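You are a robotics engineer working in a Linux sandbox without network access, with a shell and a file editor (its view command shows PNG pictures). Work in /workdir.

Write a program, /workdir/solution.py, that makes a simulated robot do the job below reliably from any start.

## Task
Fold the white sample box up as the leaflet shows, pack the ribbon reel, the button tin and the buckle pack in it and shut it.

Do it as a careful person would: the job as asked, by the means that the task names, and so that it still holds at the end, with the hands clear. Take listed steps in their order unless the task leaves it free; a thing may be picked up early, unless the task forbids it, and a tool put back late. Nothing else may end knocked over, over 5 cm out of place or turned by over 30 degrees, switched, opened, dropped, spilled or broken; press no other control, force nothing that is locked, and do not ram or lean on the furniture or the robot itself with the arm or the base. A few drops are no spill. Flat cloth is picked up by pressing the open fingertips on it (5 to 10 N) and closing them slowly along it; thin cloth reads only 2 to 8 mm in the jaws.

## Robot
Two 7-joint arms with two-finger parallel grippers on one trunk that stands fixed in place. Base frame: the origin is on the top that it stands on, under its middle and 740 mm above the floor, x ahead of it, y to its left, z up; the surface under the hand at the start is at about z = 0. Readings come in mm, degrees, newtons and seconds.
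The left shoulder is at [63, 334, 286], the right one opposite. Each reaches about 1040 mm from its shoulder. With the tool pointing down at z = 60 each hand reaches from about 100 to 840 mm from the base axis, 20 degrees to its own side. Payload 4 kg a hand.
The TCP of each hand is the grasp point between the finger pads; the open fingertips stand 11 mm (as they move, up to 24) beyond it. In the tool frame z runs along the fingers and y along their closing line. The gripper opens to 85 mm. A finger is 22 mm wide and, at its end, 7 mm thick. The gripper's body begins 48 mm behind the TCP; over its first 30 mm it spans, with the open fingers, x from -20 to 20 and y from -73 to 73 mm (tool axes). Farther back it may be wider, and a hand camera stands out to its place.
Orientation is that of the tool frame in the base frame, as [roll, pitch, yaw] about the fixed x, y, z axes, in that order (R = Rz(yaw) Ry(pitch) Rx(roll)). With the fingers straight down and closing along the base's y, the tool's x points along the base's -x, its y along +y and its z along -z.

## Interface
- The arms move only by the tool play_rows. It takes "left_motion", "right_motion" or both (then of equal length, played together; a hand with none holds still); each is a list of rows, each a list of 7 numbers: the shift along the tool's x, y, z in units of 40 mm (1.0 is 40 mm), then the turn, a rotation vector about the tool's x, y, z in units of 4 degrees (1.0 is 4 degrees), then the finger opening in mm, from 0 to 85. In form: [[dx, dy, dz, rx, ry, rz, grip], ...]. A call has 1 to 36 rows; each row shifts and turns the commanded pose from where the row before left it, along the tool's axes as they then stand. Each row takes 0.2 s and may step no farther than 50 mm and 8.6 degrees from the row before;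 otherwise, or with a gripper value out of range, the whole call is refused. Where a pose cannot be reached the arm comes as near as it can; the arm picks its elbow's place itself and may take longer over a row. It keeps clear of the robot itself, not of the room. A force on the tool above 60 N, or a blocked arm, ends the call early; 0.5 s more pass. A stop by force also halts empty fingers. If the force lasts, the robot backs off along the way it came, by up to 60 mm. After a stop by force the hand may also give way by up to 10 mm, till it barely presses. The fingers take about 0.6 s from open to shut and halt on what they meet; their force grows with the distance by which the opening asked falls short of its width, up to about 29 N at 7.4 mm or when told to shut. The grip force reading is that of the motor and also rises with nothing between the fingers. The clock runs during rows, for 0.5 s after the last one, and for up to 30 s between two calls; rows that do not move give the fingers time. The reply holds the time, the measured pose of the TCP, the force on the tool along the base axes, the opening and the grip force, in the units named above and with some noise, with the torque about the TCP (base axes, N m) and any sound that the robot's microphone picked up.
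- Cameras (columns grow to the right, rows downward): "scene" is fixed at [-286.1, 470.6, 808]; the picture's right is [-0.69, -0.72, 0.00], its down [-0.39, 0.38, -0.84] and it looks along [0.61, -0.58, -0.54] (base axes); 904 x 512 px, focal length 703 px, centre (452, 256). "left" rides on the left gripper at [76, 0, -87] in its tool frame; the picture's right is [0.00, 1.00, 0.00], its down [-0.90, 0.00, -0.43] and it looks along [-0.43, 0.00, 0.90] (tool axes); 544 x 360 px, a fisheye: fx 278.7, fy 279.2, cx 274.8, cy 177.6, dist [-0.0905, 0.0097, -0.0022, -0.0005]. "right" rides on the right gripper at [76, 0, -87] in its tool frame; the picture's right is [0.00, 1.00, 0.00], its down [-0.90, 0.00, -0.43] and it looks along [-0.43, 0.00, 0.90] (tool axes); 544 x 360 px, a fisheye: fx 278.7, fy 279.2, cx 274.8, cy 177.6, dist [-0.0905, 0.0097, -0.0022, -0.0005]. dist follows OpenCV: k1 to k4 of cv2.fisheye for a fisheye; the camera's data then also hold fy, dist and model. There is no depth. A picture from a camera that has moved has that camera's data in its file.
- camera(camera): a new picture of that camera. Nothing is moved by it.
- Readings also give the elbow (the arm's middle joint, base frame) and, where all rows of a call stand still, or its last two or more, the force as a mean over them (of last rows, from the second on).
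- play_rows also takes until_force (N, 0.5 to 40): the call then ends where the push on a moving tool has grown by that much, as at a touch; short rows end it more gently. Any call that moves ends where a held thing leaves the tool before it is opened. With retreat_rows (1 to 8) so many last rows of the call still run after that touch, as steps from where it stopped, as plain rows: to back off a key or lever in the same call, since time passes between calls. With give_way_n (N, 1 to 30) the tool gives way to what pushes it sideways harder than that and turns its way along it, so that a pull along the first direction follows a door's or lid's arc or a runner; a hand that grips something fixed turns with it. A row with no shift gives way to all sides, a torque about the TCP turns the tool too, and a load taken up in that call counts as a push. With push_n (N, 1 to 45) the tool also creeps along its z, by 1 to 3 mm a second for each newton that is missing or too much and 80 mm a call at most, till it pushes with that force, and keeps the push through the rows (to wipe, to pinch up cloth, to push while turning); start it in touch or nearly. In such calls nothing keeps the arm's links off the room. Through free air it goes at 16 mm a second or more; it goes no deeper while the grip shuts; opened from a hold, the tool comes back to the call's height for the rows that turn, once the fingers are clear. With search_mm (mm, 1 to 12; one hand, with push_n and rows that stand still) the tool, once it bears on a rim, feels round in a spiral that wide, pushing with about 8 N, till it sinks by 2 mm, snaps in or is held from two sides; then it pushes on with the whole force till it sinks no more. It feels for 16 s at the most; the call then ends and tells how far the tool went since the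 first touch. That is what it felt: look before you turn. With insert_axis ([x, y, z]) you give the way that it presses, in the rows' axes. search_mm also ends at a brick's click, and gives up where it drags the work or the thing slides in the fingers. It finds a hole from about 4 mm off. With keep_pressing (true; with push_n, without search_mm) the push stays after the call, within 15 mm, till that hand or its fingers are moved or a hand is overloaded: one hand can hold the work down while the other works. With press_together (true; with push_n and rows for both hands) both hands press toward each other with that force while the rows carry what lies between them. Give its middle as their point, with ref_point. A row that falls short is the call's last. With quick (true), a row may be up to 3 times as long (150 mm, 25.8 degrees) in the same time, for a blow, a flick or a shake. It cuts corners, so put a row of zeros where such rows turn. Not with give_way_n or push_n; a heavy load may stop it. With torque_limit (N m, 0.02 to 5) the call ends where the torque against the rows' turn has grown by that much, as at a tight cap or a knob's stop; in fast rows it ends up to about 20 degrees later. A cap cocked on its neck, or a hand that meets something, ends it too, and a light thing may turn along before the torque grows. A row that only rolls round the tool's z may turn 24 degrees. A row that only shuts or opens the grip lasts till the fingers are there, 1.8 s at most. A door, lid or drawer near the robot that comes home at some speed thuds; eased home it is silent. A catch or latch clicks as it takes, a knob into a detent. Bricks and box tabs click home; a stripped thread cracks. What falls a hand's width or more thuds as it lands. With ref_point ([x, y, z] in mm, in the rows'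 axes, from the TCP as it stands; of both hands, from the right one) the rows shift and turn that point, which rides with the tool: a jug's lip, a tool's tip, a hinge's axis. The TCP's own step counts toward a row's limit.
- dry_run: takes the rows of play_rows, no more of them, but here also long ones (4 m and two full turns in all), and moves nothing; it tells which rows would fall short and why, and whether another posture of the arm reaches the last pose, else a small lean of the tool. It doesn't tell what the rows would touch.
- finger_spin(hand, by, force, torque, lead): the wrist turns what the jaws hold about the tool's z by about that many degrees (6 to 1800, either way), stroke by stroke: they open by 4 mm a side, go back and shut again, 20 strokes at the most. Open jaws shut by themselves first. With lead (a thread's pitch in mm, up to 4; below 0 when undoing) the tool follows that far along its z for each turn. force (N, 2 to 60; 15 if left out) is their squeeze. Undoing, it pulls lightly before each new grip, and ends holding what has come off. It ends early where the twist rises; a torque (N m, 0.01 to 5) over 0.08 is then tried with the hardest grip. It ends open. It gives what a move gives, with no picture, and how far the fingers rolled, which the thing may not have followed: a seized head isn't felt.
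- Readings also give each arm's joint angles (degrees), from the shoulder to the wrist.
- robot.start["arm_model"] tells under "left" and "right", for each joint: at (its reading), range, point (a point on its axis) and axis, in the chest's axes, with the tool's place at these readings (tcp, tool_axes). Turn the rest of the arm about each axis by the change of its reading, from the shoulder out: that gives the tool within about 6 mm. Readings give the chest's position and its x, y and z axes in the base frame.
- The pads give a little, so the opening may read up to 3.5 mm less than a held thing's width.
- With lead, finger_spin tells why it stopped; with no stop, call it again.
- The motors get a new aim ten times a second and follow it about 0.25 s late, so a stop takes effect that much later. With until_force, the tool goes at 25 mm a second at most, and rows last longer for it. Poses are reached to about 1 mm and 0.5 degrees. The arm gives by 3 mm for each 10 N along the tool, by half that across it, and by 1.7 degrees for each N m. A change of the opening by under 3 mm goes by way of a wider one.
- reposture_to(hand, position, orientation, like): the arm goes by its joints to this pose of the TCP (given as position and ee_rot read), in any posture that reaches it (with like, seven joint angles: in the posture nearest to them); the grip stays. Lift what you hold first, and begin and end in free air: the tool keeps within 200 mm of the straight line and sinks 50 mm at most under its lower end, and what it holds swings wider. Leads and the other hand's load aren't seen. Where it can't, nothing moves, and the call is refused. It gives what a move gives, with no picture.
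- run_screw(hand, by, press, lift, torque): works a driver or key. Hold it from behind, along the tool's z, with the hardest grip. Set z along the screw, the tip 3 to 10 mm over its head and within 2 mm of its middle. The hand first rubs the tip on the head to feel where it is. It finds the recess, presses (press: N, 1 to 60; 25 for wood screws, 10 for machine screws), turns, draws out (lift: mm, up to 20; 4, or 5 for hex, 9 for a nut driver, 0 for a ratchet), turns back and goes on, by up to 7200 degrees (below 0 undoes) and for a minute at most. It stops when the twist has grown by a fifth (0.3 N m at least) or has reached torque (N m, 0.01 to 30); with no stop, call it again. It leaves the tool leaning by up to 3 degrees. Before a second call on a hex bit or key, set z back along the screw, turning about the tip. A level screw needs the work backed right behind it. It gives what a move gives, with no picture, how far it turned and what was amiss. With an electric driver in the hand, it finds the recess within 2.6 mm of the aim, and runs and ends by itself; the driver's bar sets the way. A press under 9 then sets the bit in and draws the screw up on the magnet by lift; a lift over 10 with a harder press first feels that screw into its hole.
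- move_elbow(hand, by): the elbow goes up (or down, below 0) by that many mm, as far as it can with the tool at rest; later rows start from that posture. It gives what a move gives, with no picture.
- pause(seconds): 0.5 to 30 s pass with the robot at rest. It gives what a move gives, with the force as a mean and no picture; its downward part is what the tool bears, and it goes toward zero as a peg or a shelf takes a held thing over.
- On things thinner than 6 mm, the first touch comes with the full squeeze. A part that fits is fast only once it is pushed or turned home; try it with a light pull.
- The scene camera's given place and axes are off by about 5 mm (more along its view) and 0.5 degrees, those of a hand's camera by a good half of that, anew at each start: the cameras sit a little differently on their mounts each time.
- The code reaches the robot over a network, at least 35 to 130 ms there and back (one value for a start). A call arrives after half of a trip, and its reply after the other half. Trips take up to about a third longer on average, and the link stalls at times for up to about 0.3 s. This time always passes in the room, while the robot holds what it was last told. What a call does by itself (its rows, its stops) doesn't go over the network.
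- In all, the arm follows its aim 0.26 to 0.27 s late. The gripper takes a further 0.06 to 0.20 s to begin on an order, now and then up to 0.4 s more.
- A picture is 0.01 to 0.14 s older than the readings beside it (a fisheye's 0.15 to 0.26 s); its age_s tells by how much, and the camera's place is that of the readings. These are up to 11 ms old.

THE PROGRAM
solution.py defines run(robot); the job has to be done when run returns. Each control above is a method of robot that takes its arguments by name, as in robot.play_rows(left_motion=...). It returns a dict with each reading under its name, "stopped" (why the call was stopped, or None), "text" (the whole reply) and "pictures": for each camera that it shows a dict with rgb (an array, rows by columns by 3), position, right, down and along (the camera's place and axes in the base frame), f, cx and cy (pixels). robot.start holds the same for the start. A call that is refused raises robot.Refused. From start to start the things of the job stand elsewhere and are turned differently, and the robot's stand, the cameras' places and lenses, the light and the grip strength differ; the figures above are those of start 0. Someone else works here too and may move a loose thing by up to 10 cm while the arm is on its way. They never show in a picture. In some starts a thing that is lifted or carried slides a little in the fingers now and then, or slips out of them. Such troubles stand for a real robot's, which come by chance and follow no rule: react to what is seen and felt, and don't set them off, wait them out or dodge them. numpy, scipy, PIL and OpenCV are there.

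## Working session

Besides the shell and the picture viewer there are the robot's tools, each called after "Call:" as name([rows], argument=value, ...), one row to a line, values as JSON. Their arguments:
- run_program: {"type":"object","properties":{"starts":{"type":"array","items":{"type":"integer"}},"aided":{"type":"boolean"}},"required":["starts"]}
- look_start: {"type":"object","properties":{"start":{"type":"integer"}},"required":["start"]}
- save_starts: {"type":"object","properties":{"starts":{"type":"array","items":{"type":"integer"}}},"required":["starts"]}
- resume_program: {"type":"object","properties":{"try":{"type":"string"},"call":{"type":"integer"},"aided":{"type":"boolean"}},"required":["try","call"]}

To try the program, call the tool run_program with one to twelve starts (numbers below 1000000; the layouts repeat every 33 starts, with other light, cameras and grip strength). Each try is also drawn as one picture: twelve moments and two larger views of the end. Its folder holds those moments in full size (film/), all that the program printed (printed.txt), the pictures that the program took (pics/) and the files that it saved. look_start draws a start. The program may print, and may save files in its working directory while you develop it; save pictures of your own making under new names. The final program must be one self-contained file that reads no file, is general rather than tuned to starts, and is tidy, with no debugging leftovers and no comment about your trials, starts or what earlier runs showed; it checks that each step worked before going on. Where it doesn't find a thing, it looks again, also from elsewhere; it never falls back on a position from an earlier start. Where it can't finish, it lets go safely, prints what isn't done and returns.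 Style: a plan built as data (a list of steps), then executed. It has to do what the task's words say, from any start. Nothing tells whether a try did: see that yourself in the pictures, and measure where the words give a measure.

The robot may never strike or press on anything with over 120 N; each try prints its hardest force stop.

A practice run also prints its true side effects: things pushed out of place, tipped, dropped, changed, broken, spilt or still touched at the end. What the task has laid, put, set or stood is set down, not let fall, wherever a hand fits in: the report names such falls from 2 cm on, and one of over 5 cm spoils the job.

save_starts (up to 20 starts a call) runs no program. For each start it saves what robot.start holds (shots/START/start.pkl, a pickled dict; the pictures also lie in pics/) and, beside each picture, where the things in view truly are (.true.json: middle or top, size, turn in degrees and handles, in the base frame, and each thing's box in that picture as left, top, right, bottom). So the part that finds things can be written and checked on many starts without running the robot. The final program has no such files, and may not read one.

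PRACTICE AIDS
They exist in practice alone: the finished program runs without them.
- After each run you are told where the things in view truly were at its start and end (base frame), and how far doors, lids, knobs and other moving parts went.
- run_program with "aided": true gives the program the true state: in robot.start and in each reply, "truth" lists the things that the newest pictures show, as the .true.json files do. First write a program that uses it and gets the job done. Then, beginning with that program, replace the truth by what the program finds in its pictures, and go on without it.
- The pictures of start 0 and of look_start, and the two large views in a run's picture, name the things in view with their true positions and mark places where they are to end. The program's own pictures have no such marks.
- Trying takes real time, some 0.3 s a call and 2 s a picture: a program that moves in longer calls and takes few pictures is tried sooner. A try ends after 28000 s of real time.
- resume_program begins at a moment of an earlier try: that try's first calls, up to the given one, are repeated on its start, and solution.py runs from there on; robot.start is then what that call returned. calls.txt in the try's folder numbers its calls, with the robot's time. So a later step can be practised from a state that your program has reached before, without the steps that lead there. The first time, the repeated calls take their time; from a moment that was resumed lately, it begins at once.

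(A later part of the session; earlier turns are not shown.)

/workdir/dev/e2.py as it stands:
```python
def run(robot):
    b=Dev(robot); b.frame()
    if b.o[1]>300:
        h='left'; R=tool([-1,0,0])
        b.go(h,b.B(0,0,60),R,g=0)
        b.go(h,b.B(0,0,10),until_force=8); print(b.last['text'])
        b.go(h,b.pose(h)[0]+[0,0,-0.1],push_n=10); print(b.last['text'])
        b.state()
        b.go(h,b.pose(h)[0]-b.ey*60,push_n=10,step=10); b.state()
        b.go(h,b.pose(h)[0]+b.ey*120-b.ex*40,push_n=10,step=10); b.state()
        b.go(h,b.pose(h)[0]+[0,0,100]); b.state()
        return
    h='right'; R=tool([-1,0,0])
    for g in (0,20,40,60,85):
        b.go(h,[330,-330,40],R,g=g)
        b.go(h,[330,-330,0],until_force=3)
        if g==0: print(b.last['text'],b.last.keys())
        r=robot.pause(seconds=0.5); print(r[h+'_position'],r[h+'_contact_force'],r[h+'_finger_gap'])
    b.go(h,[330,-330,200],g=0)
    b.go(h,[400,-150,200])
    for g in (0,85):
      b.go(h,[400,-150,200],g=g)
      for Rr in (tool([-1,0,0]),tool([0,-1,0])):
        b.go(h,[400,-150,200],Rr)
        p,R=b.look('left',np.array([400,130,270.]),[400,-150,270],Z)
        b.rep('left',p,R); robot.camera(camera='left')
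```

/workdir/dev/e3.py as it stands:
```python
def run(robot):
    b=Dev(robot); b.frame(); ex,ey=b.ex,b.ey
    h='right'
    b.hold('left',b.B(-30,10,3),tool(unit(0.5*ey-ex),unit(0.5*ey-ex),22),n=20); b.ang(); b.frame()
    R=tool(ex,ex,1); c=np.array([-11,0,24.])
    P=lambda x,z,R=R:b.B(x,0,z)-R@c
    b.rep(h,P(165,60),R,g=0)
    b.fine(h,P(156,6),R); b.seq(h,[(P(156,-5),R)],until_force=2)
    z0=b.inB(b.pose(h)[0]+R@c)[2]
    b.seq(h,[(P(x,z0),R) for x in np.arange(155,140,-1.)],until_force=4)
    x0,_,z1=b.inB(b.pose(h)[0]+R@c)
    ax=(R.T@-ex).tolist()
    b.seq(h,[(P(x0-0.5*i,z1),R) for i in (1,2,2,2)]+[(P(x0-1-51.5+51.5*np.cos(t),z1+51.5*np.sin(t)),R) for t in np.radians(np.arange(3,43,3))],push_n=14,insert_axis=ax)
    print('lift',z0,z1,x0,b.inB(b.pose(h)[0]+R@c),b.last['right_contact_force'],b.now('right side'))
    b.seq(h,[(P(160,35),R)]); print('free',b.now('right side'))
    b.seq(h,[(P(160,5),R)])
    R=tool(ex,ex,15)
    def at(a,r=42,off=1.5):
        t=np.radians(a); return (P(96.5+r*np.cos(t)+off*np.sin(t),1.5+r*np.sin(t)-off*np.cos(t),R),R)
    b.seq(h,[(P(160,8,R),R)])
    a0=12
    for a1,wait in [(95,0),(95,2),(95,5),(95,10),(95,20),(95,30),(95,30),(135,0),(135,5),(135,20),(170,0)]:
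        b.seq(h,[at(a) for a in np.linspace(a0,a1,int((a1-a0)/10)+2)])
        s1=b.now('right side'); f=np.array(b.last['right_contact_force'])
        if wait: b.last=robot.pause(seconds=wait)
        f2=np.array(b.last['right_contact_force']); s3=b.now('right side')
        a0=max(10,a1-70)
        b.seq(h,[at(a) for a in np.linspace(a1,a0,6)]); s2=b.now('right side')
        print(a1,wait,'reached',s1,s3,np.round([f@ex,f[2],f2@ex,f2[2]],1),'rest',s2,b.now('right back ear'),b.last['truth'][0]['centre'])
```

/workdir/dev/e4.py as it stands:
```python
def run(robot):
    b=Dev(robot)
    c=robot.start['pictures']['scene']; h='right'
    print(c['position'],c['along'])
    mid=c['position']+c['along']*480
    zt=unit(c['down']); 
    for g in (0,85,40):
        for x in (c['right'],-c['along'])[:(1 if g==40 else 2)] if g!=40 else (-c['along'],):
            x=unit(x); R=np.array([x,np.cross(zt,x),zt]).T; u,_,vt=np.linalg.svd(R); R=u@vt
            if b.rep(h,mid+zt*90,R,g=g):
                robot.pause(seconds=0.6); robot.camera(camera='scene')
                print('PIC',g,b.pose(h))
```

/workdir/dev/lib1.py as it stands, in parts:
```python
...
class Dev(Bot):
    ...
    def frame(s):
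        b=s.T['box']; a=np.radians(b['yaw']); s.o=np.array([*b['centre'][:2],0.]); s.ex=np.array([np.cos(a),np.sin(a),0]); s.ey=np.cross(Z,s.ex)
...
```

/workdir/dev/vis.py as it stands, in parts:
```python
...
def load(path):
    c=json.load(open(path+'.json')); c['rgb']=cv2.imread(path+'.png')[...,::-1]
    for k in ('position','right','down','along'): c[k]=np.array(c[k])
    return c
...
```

View /workdir/pics/pole.png

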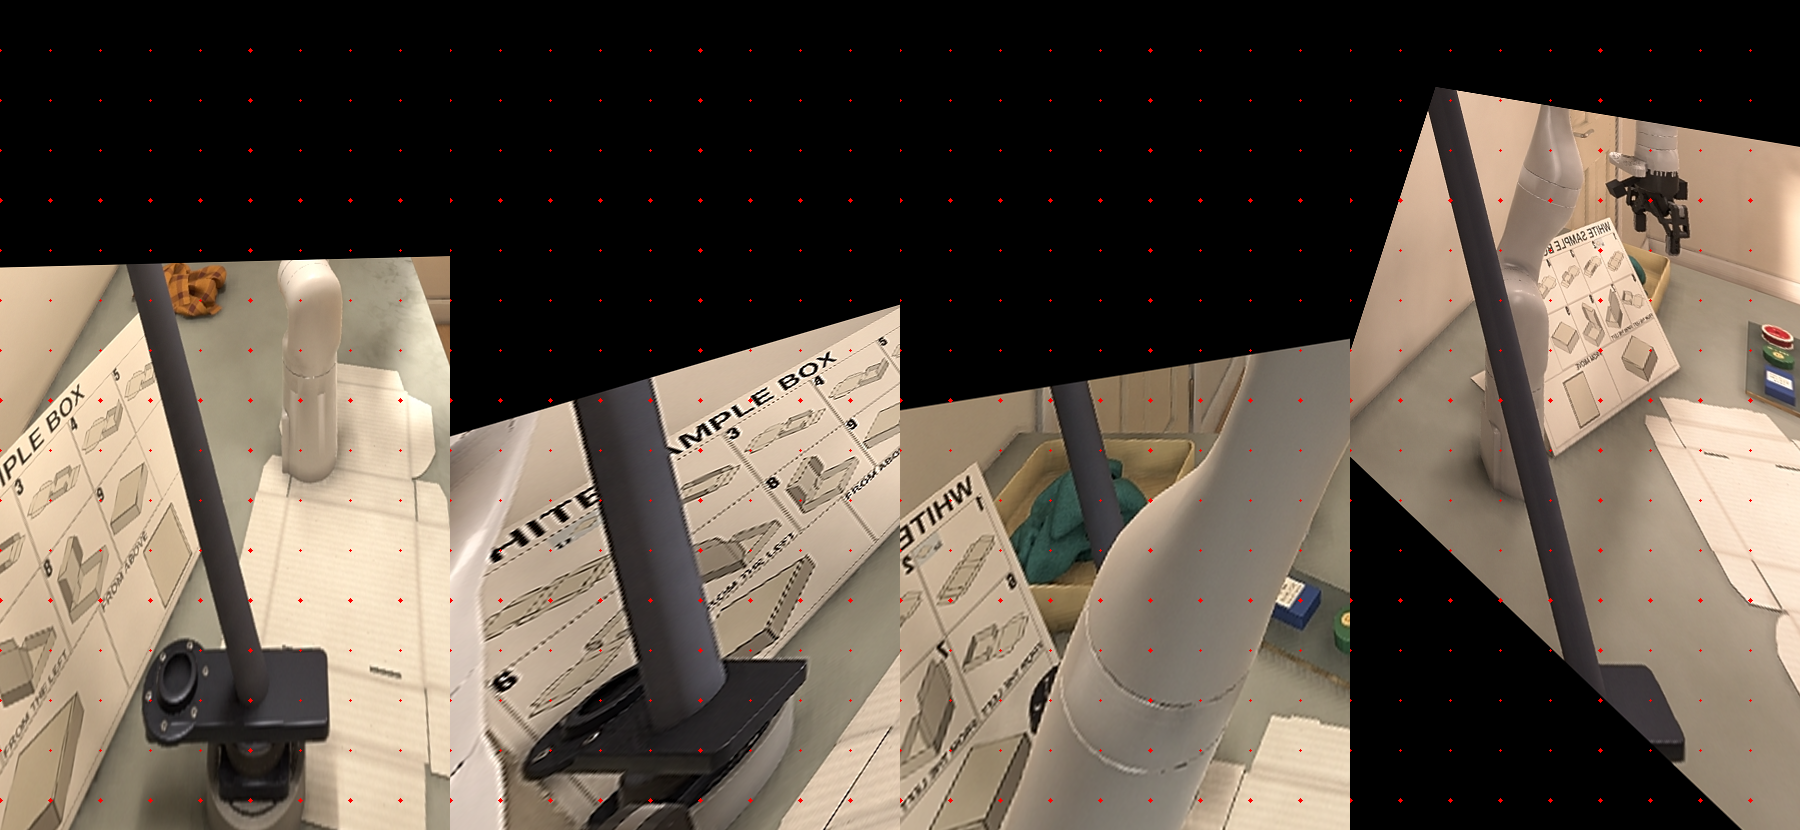

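```bash
cd /workdir
cat > dev/a_core.py <<'EOF'
"""Folds the white sample box, packs the three trimmings in it and shuts it.

Lengths are in mm, angles in degrees, forces in N.  The box frame has its origin on the table
under the middle of the box's floor, y toward the lid and z up.
"""
import cv2
import numpy as np
from scipy.optimize import least_squares
from scipy.spatial import cKDTree
from scipy.spatial.distance import cdist
from scipy.spatial.transform import Rotation

X, Y, Z = np.eye(3)
HANDS = ("left", "right")


class Trouble(Exception):
    """A step did not come out as it should."""


# ---------------------------------------------------------------- geometry

def vec(*values):
    return np.array(values, float)


def unit(v):
    return v / np.linalg.norm(v, axis=-1, keepdims=True)


def sin(a):
    return np.sin(np.radians(a))


def cos(a):
    return np.cos(np.radians(a))


def bearing(v):
    return np.degrees(np.arctan2(v[..., 1], v[..., 0]))


def heading(a):
    return np.stack([cos(a), sin(a), np.zeros_like(a, dtype=float)], -1)


def wrap(a):
    return (a + 180) % 360 - 180


def turn(rotvec):
    return Rotation.from_rotvec(rotvec, degrees=True).as_matrix()


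def spin(a):
    return turn(np.multiply.outer(a, Z))


def angle_between(R0, R1):
    return np.degrees(Rotation.from_matrix(R0.T @ R1).magnitude())


def downward(yaw, lean=np.zeros(3)):
    """A tool that points down with its x toward yaw; the wrist then leans by the level vector lean."""
    return turn(np.cross(Z, lean)) @ spin(yaw) @ np.diag([1.0, -1.0, -1.0])


def place(pose, points):
    """Points of a frame that lies on the table at pose = (x, y, yaw), in the base frame."""
    return points @ spin(pose[2]).T + vec(pose[0], pose[1], 0)


def unplace(pose, points):
    return (points - vec(pose[0], pose[1], 0)) @ spin(pose[2])


def segment_distance(points, a, b):
    d = points - a
    t = np.clip(d @ (b - a) / ((b - a) @ (b - a)), 0, 1)
    return np.linalg.norm(d - t[..., None] * (b - a), axis=-1)


def along(a, b, step):
    return np.linspace(a, b, max(2, int(np.ceil(np.linalg.norm(np.subtract(b, a)) / step)) + 1))


def inside(polygon, points):
    """Whether the points lie in a convex polygon."""
    edges = np.roll(polygon, -1, 0) - polygon
    d = points[..., None, :2] - polygon
    side = edges[:, 0] * d[..., 1] - edges[:, 1] * d[..., 0]
    return (side >= 0).all(-1) | (side <= 0).all(-1)


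# ---------------------------------------------------------------- the box

CARD = 3.0
HALF_W, HALF_D, WALL = 96.5, 86.6, 51.0
EAR_Y, LID_HALF_W, LID_Y, FLAP_Y = 83.2, 92.1, 137.6, 300.5
TOP_Y, INNER_Y, INNER_END = -137.6, -144.4, -191.0


def both_sides(*right_half):
    return [*right_half, *[(-x, y) for x, y in right_half[::-1]]]


def blank_panels():
    """name: (parent, point of the crease, direction from the crease into the panel, outline), as cut."""
    panels = {
        "floor": (None, None, None, both_sides((HALF_W, -HALF_D), (HALF_W, HALF_D))),
        "front": ("floor", -HALF_D * Y, -Y, both_sides((HALF_W, TOP_Y), (HALF_W, -HALF_D))),
        "top": ("front", TOP_Y * Y, -Y, both_sides((92.5, INNER_Y), (92.5, TOP_Y))),
        "inner": ("top", INNER_Y * Y, -Y, both_sides((90, INNER_END), (92.5, INNER_Y))),
        "back": ("floor", HALF_D * Y, Y, both_sides((95, HALF_D), (95, LID_Y))),
        "lid": ("back", LID_Y * Y, Y, both_sides((LID_HALF_W, LID_Y), (LID_HALF_W, FLAP_Y))),
        "flap": ("lid", FLAP_Y * Y, Y, both_sides((86, FLAP_Y), (78, 343))),
    }
    for s, hand in ((-1, "left"), (1, "right")):
        def mirrored(*points, ys=1):
            return [(s * x, ys * y) for x, y in points]
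        panels[hand + " side"] = ("floor", s * HALF_W * X, s * X,
                                  mirrored((HALF_W, -EAR_Y), (148, -EAR_Y), (148, EAR_Y), (HALF_W, EAR_Y)))
        panels[hand + " wing"] = ("lid", s * LID_HALF_W * X, s * X,
                                  mirrored((LID_HALF_W, 143), (104, 146), (118, 156), (128, 170), (132, 185),
                                           (132, 277), (LID_HALF_W, 293)))
        for ys, end in ((-1, "front"), (1, "back")):
            panels[f"{hand} {end} ear"] = (hand + " side", ys * EAR_Y * Y, ys * Y,
                                           mirrored((98.5, EAR_Y), (146, EAR_Y), (146, 122), (136, 141),
                                                    (98.5, 141), ys=ys))
    return {name: (*p[:3], np.array(p[3], float)) for name, p in panels.items()}


PANELS = blank_panels()


def panel_frames(angles):
    """For each panel, (R, t) that takes its flat points to the box frame with the creases at these angles."""
    frames = {"floor": (np.eye(3), np.zeros(3))}
    for name, (parent, point, outward, _) in PANELS.items():
        if parent:
            R0, t0 = frames[parent]
            R = turn(np.cross(outward, Z) * angles.get(name, 0))
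            pivot = point + CARD / 2 * Z
            frames[name] = (R0 @ R, R0 @ (pivot - R @ pivot) + t0)
    return frames


def panel_samples(outline, step=12):
    rim = np.vstack([along(a, b, step) for a, b in zip(outline, np.roll(outline, -1, 0))])
    lo, hi = outline.min(0), outline.max(0)
    grid = np.mgrid[lo[0]:hi[0]:step, lo[1]:hi[1]:step].reshape(2, -1).T
    flat = np.vstack([rim, grid[inside(outline, grid)]])
    return np.c_[flat, np.full(len(flat), CARD / 2)]


SAMPLES = {name: panel_samples(panel[3]) for name, panel in PANELS.items()}


def card_points(angles):
    """Points all over the card, in the box frame."""
    return np.vstack([SAMPLES[name] @ R.T + t for name, (R, t) in panel_frames(angles).items()])


# ---------------------------------------------------------------- the robot's shape and reach

UPPER_ARM, FOREARM, WRIST_TO_TCP = 420.8, 314.3, 309.5
SHOULDER = {"left": vec(60, 330, 285.7), "right": vec(60, -330, 285.7)}
POLE = [(vec(0, 0, 0), vec(0, 0, 40), 52), (vec(-80, 0, 105), vec(52, 0, 105), 34),
        (vec(0, 0, 110), vec(-250, 0, 1060), 22)]
FEET = [(s * vec(1, 1, 0), s + 10 * Z, 50) for s in SHOULDER.values()]
FINGER_BALLS = 4


def other(hand):
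    return HANDS[1 - HANDS.index(hand)]


def tip_length(gap):
    """How far the fingertips stand beyond the TCP."""
    return np.interp(gap, (0, 20, 40, 60, 85), (24, 24.2, 22.8, 18.8, 11.2))


def hand_balls(gap):
    """Balls (x, y, z, radius) that cover a hand, in the tool frame; the fingers' come first."""
    tip, y = tip_length(gap), gap / 2
    pairs = [(0, y + 3, tip - 10, 11), (0, y + 5, tip - 28, 12), (0, y + 12, tip - 48, 17),
             (0, 28 + 0.7 * y, tip - 68, 19), (0, 44 + 0.25 * y, -64 - 0.25 * y, 20), (0, 18, -74, 26),
             (56, 28, -152, 25)]
    singles = [(0, 0, -112, 41), (-42, 0, -102, 22), (80, 0, -100, 23), (52, 0, -112, 14),
               (0, 0, -150, 39), (0, 0, -190, 39), (0, 0, -230, 39), (0, 0, -268, 42), (0, 0, -WRIST_TO_TCP, 50)]
    return np.array([(x, s * y, z, r) for x, y, z, r in pairs for s in (1, -1)] + singles)


def hand_centres(P, R, gap):
    """Centres (n, balls, 3) of a hand's balls at n poses."""
    gaps = np.broadcast_to(gap, len(P))
    kinds, index = np.unique(gaps, return_inverse=True)
    local = np.array([hand_balls(g)[:, :3] for g in kinds])[index]
    return P[:, None] + local @ R.transpose(0, 2, 1)


HAND_RADII = hand_balls(0)[:, 3]
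FOREARM_AT, UPPER_AT = vec(0.17, 0.34, 0.5, 0.67, 0.84, 1.0), vec(0.15, 0.3, 0.45, 0.6, 0.75, 0.88)
ARM_RADII = np.r_[HAND_RADII, 44, 44, 46, 48, 50, 58, np.full(6, 52)]


def arm_centres(hand, centres, elbow):
    """Adds the balls of the forearm and the upper arm to those of a hand."""
    wrist, shoulder = centres[:, -1], SHOULDER[hand]
    return np.concatenate([centres, wrist[:, None] + FOREARM_AT[:, None] * (elbow - wrist)[:, None],
                           shoulder + UPPER_AT[:, None] * (elbow - shoulder)[:, None]], 1)


def posture(hand, P, R):
    """The elbow-up posture at n poses: the room left to the joints' ends (as mm), the elbow, the last joint."""
    axis = R[:, :, 2]
    reach = P - WRIST_TO_TCP * axis - SHOULDER[hand]
    d = np.linalg.norm(reach, axis=1)
    toward = reach / d[:, None]
    hinge = unit(np.cross(Z, toward))
    first = np.clip((UPPER_ARM ** 2 - FOREARM ** 2 + d ** 2) / (2 * d), 0, UPPER_ARM)
    upper = first[:, None] * toward + np.sqrt(UPPER_ARM ** 2 - first ** 2)[:, None] * np.cross(toward, hinge)
    forearm = unit(reach - upper)
    bend = np.degrees(np.arccos(np.clip((forearm * axis).sum(1), -1, 1)))
    wrist_hinge = np.cross(forearm, axis)
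    wrist_hinge = unit(wrist_hinge * np.sign((wrist_hinge * hinge).sum(1))[:, None] + 0.1 * hinge)
    roll = np.degrees(np.arctan2((wrist_hinge * R[:, :, 0]).sum(1), -(wrist_hinge * R[:, :, 1]).sum(1)))
    room = np.min([722 - d, d - 246, 3 * (115 - bend), 1.5 * (170 - abs(roll)), 2 * (170 - abs(bearing(reach))),
                   np.hypot(reach[:, 0], reach[:, 1]) - 120], 0)
    return room, SHOULDER[hand] + upper, roll


def to_chart(hand, P, R):
    """Poses as (bearing, radius and height of the wrist, lean out and across, roll): straight lines
    in these terms keep the tool pointing down and never wind the wrist past its end."""
    wrist = P - WRIST_TO_TCP * R[:, :, 2] - SHOULDER[hand] * vec(1, 1, 0)
    azimuth = bearing(wrist)
    local = spin(-azimuth) @ R
    up = -local[:, :, 2]
    lean = np.degrees(np.arccos(np.clip(up[:, 2], -1, 1)))[:, None] * heading(bearing(up))
    roll = bearing((turn(-np.cross(Z, lean)) @ local)[:, :, 0])
    return np.c_[azimuth, np.hypot(wrist[:, 0], wrist[:, 1]), wrist[:, 2], lean[:, :2], roll]


def from_chart(hand, C):
    R = spin(C[:, 0]) @ downward(C[:, 5], np.c_[C[:, 3:5], np.zeros(len(C))])
    wrist = SHOULDER[hand] * vec(1, 1, 0) + C[:, 1:2] * heading(C[:, 0]) + C[:, 2:3] * Z
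    return wrist + WRIST_TO_TCP * R[:, :, 2], R


CHART_SCALE = vec(8, 1, 1, 5.5, 5.5, 3)


class Room:
    """What the arms must keep clear of, besides each other and the box."""

    def __init__(self):
        self.leaflet = None
        self.clutter = []

    def distance(self, points):
        """From points to the robot's fixed parts and to the things that stand on the table."""
        d = [segment_distance(points, a, b) - r for a, b, r in POLE + FEET + self.clutter]
        if self.leaflet is not None:
            q = unplace(self.leaflet, points)
            beyond = np.maximum(abs(q[..., 0]) - LEAFLET_W / 2, 0)
            q[..., 0] = 0
            d += [np.hypot(beyond, segment_distance(q, np.zeros(3), end)) - 4 for end in (LEAFLET_TOP, LEAFLET_HEEL)]
        return np.min(d, 0)

    def clearance(self, centres):
        """Of whole arms (n, balls, 3); the upper arm, which begins at a foot, is left out at its root."""
        keep = np.r_[:len(ARM_RADII) - len(UPPER_AT), -3, -2, -1]
        return (self.distance(centres[:, keep]) - ARM_RADII[keep]).min(1)


LEAFLET_W = 420
LEAFLET_TOP, LEAFLET_HEEL = vec(0, 135, 265), vec(0, 193, 0)


def ball_gap(a, radii_a, b, radii_b):
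    """Least gap of each of n sets of balls a (n, k, 3) to all the balls b (..., m, 3)."""
    b = b.reshape(-1, 3)
    d = cdist(a.reshape(-1, 3), b) - np.resize(radii_b, len(b))
    return (d.min(1).reshape(a.shape[:2]) - radii_a).min(1)


# ---------------------------------------------------------------- moving the arms

class Arms:
    """The robot's controls, in terms of poses in the base frame."""

    def __init__(self, robot):
        self.robot = robot
        self.reply = robot.start
        self.gap = {hand: 85.0 for hand in HANDS}
        self.random = np.random.default_rng(0)

    def pose(self, hand):
        return (vec(*self.reply[hand + "_position"]),
                Rotation.from_euler("xyz", self.reply[hand + "_ee_rot"], degrees=True).as_matrix())

    def force(self, hand):
        return vec(*self.reply[hand + "_contact_force"])

    def centres(self, hand):
        p, R = self.pose(hand)
        return arm_centres(hand, hand_centres(p[None], R[None], self.gap[hand]), vec(*self.reply[hand + "_elbow"])[None])

    def rows(self, hand, poses, step, twist):
        p, R = self.pose(hand)
        rows = []
        for p1, R1, *gap in poses:
            self.gap[hand] = float(gap[0]) if gap else self.gap[hand]
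            rotvec = Rotation.from_matrix(R.T @ R1).as_rotvec(degrees=True)
            n = int(np.ceil(max(np.linalg.norm(p1 - p) / step, np.linalg.norm(rotvec) / twist, 1)))
            for _ in range(n):
                rows.append([*(R.T @ (p1 - p) / n / 40).tolist(), *(rotvec / n / 4).tolist(), self.gap[hand]])
                R = R @ turn(rotvec / n)
            p = p1
        return rows

    def play(self, hand, poses, step=48, twist=8.4, push=None, **options):
        """Moves through poses (p, R) or (p, R, gap); push is a force (base frame) to keep up meanwhile.
        Returns whether a stop ended the move."""
        if push is not None:
            options.update(push_n=float(np.linalg.norm(push)), insert_axis=unit(push @ self.pose(hand)[1]).tolist())
        rows = self.rows(hand, poses, step, twist)
        for i in range(0, len(rows), 36):
            self.reply = self.robot.play_rows(**{hand + "_motion": rows[i:i + 36]}, **options)
            if self.reply["stopped"]:
                return True
        return False

    def reach(self, hand, p, R, within=0.8):
        """Goes straight to a pose and takes out the error that a long move leaves."""
        for _ in range(3):
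            if np.linalg.norm(self.pose(hand)[0] - p) < within and angle_between(self.pose(hand)[1], R) < 1:
                return
            self.play(hand, [(p, R)])
        if np.linalg.norm(self.pose(hand)[0] - p) > within + 3:
            raise Trouble(f"the {hand} hand does not reach its pose")

    def shift(self, hand, by, **options):
        p, R = self.pose(hand)
        return self.play(hand, [(p + by, R)], **options)

    def touch(self, hand, by, force=2.5):
        return self.shift(hand, by, step=5, until_force=force)

    def stay(self, hand, rows, **options):
        return self.play(hand, [self.pose(hand)] * rows, **options)

    def set_gap(self, hand, gap):
        if gap != self.gap[hand]:
            self.gap[hand] = float(gap)
            self.reply = self.robot.play_rows(**{hand + "_motion": [[0, 0, 0, 0, 0, 0, float(gap)]]})

    def pause(self, seconds):
        self.reply = self.robot.pause(seconds=seconds)

    def picture(self, camera):
        return self.robot.camera(camera=camera)["pictures"][camera]

    def route(self, hand, p, R, gap, room, card, margin=22):
        """Poses that lead the hand to (p, R), clear of the room, the card and the other arm; or None."""
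        others, tree = self.centres(other(hand)), cKDTree(card)
        widest = max(gap, self.gap[hand])

        def clearance(C):
            P, Rs = from_chart(hand, C)
            joints, elbow, _ = posture(hand, P, Rs)
            hands = [hand_centres(P, Rs, g) for g in {gap, widest}]
            arm = arm_centres(hand, hands[0], elbow)
            return np.min([joints + margin, room.clearance(arm), ball_gap(arm, ARM_RADII, others, ARM_RADII) - 5]
                          + [(np.minimum(tree.query(h)[0], h[..., 2]) - HAND_RADII).min(1) for h in hands], 0)

        here = self.pose(hand)
        ends = to_chart(hand, np.array([here[0], p]), np.array([here[1], R]))
        at_ends = np.minimum(clearance(ends), margin) - 3

        def free(a, b):
            C = along(a * CHART_SCALE, b * CHART_SCALE, 16)
            need = (at_ends + 0.15 * cdist(C, ends * CHART_SCALE)).min(1)
            return (clearance(C / CHART_SCALE) >= np.minimum(need, margin)).all()

        def length(path):
            return np.linalg.norm(np.diff(path, axis=0) * CHART_SCALE, axis=1).sum()

        def candidates():
            yield ends
            for rise in (40, 90, 160, 250, 330):
                raised = ends.copy()
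                raised[:, 2] = np.maximum(ends[:, 2], ends[:, 2].min() + rise)
                yield np.array([ends[0], *raised, ends[1]])
            paths = []
            for _ in range(600):
                raised = ends + self.random.normal(size=(2, 6)) * vec(4, 30, 0, 4, 4, 0)
                raised[:, 2] += self.random.uniform(0, 300, 2)
                via = raised.mean(0) + self.random.normal(size=6) * vec(20, 130, 60, 8, 8, 30)
                paths.append(np.array([ends[0], raised[0], via, raised[1], ends[1]]))
            yield from sorted(paths, key=length)

        for path in candidates():
            if all(free(a, b) for a, b in zip(path, path[1:])):
                return self.thin_out(hand, path)
        return None

    @staticmethod
    def thin_out(hand, path):
        """Poses along a path of the chart, each as far from the last as one row goes."""
        poses = []
        for a, b in zip(path, path[1:]):
            P, R = from_chart(hand, along(a * CHART_SCALE, b * CHART_SCALE, 4) / CHART_SCALE)
            last = 0
            for i in range(1, len(P)):
                if i == len(P) - 1 or np.linalg.norm(P[i + 1] - P[last]) > 47 or angle_between(R[last], R[i + 1]) > 8.2:
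                    poses.append((P[i], R[i]))
                    last = i
        return poses
EOF
python3 - <<'EOF'
import pickle,os
exec(open('/workdir/dev/a_core.py').read())
np.set_printoptions(precision=1,suppress=True)
for s in [0,3,14,17,19]:
    d=pickle.load(open(f'/workdir/shots/{s}/start.pkl','rb'))
    class Rb: start=d
    a=Arms(Rb)
    for h in HANDS:
        p,R=a.pose(h); C=to_chart(h,p[None],R[None]); P2,R2=from_chart(h,C)
        print(s,h,d[h+'_joint angles'],posture(h,p[None],R[None]),d[h+'_elbow'],C,abs(P2-p).max()<1e-6)
EOF
```

```text
0 left [36.0, 45.3, -5.3, 37.0, 3.8, 97.8, 140.7] (array([24.4]), array([[295.5, 147.4, 582.8]]), array([-142.2])) [304.5, 159.5, 580.7] [[ -37.8  609.5  625.1    0.    -0.  -142.2]] False
0 right [11.5, 15.6, 48.3, 92.3, -11.8, 77.4, -141.7] (array([22.6]), array([[ 144.6, -369.4,  696. ]]), array([-154.9])) [178.6, -315.8, 690.7] [[ -25.   398.4  620.5   -0.1    0.  -154.9]] True
3 left [3.9, 10.5, 35.4, 100.2, -6.4, 71.3, -146.9] (array([22.9]), array([[125.3, 360.8, 700.3]]), array([154.7])) [138.8, 330.9, 697.2] [[ 25.3 369.2 597.3  -0.   -0.  154.7]] True
3 right [47.7, 25.3, -1.5, 82.4, 0.7, 72.4, 130.7] (array([58.3]), array([[ 178. , -194.8,  666.3]]), array([131.1])) [183.1, -203.2, 667.7] [[ 48.9 479.  571.2   0.    0.  131.1]] True
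14 left [43.1, 24.3, -7.0, 83.4, 3.0, 72.4, 129.6] (array([56.9]), array([[174.8, 202.9, 670. ]]), array([-132.1])) [192.8, 215.6, 669.3] [[ -47.9  470.8  574.8   -0.     0.  -132.1]] True
14 right [-79.7, 5.4, 11.3, 98.2, -1.1, 76.5, -88.8] (array([115.5]), array([[  60.3, -371.7,  704.4]]), array([-90.4])) [62.3, -371.5, 706.6] [[-89.6 347.3 631.1  -0.    0.  -90.4]] False
17 left [33.7, 45.0, -10.9, 43.5, 7.7, 92.0, 138.8] (array([38.8]), array([[293.1, 150. , 586.2]]), array([-142.3])) [309.3, 171.7, 583.5] [[ -37.7  608.7  595.9    0.    -0.  -142.3]] False
17 right [-73.5, 23.5, 25.0, 78.2, -9.8, 80.4, -81.8] (array([105.8]), array([[  61.7, -493.3,  673.5]]), array([-90.6])) [103.0, -495.6, 672.8] [[-89.4 472.5 617.5  -0.    0.  -90.6]] True
19 left [12.6, 24.5, -28.3, 83.8, 11.8, 74.6, 138.1] (array([32.2]), array([[193.6, 248.3, 676.3]]), array([-148.6])) [230.5, 300.4, 669.4] [[ -31.4  458.1  587.3   -0.     0.  -148.6]] True
19 right [29.7, 26.4, 61.0, 98.2, -24.6, 70.2, -142.6] (array([2.8]), array([[ 190.9, -357.7,  684.7]]), array([-168.1])) [231.4, -240.1, 663.0] [[ -11.9  418.   550.6    0.    -0.1 -168.2]] True
```

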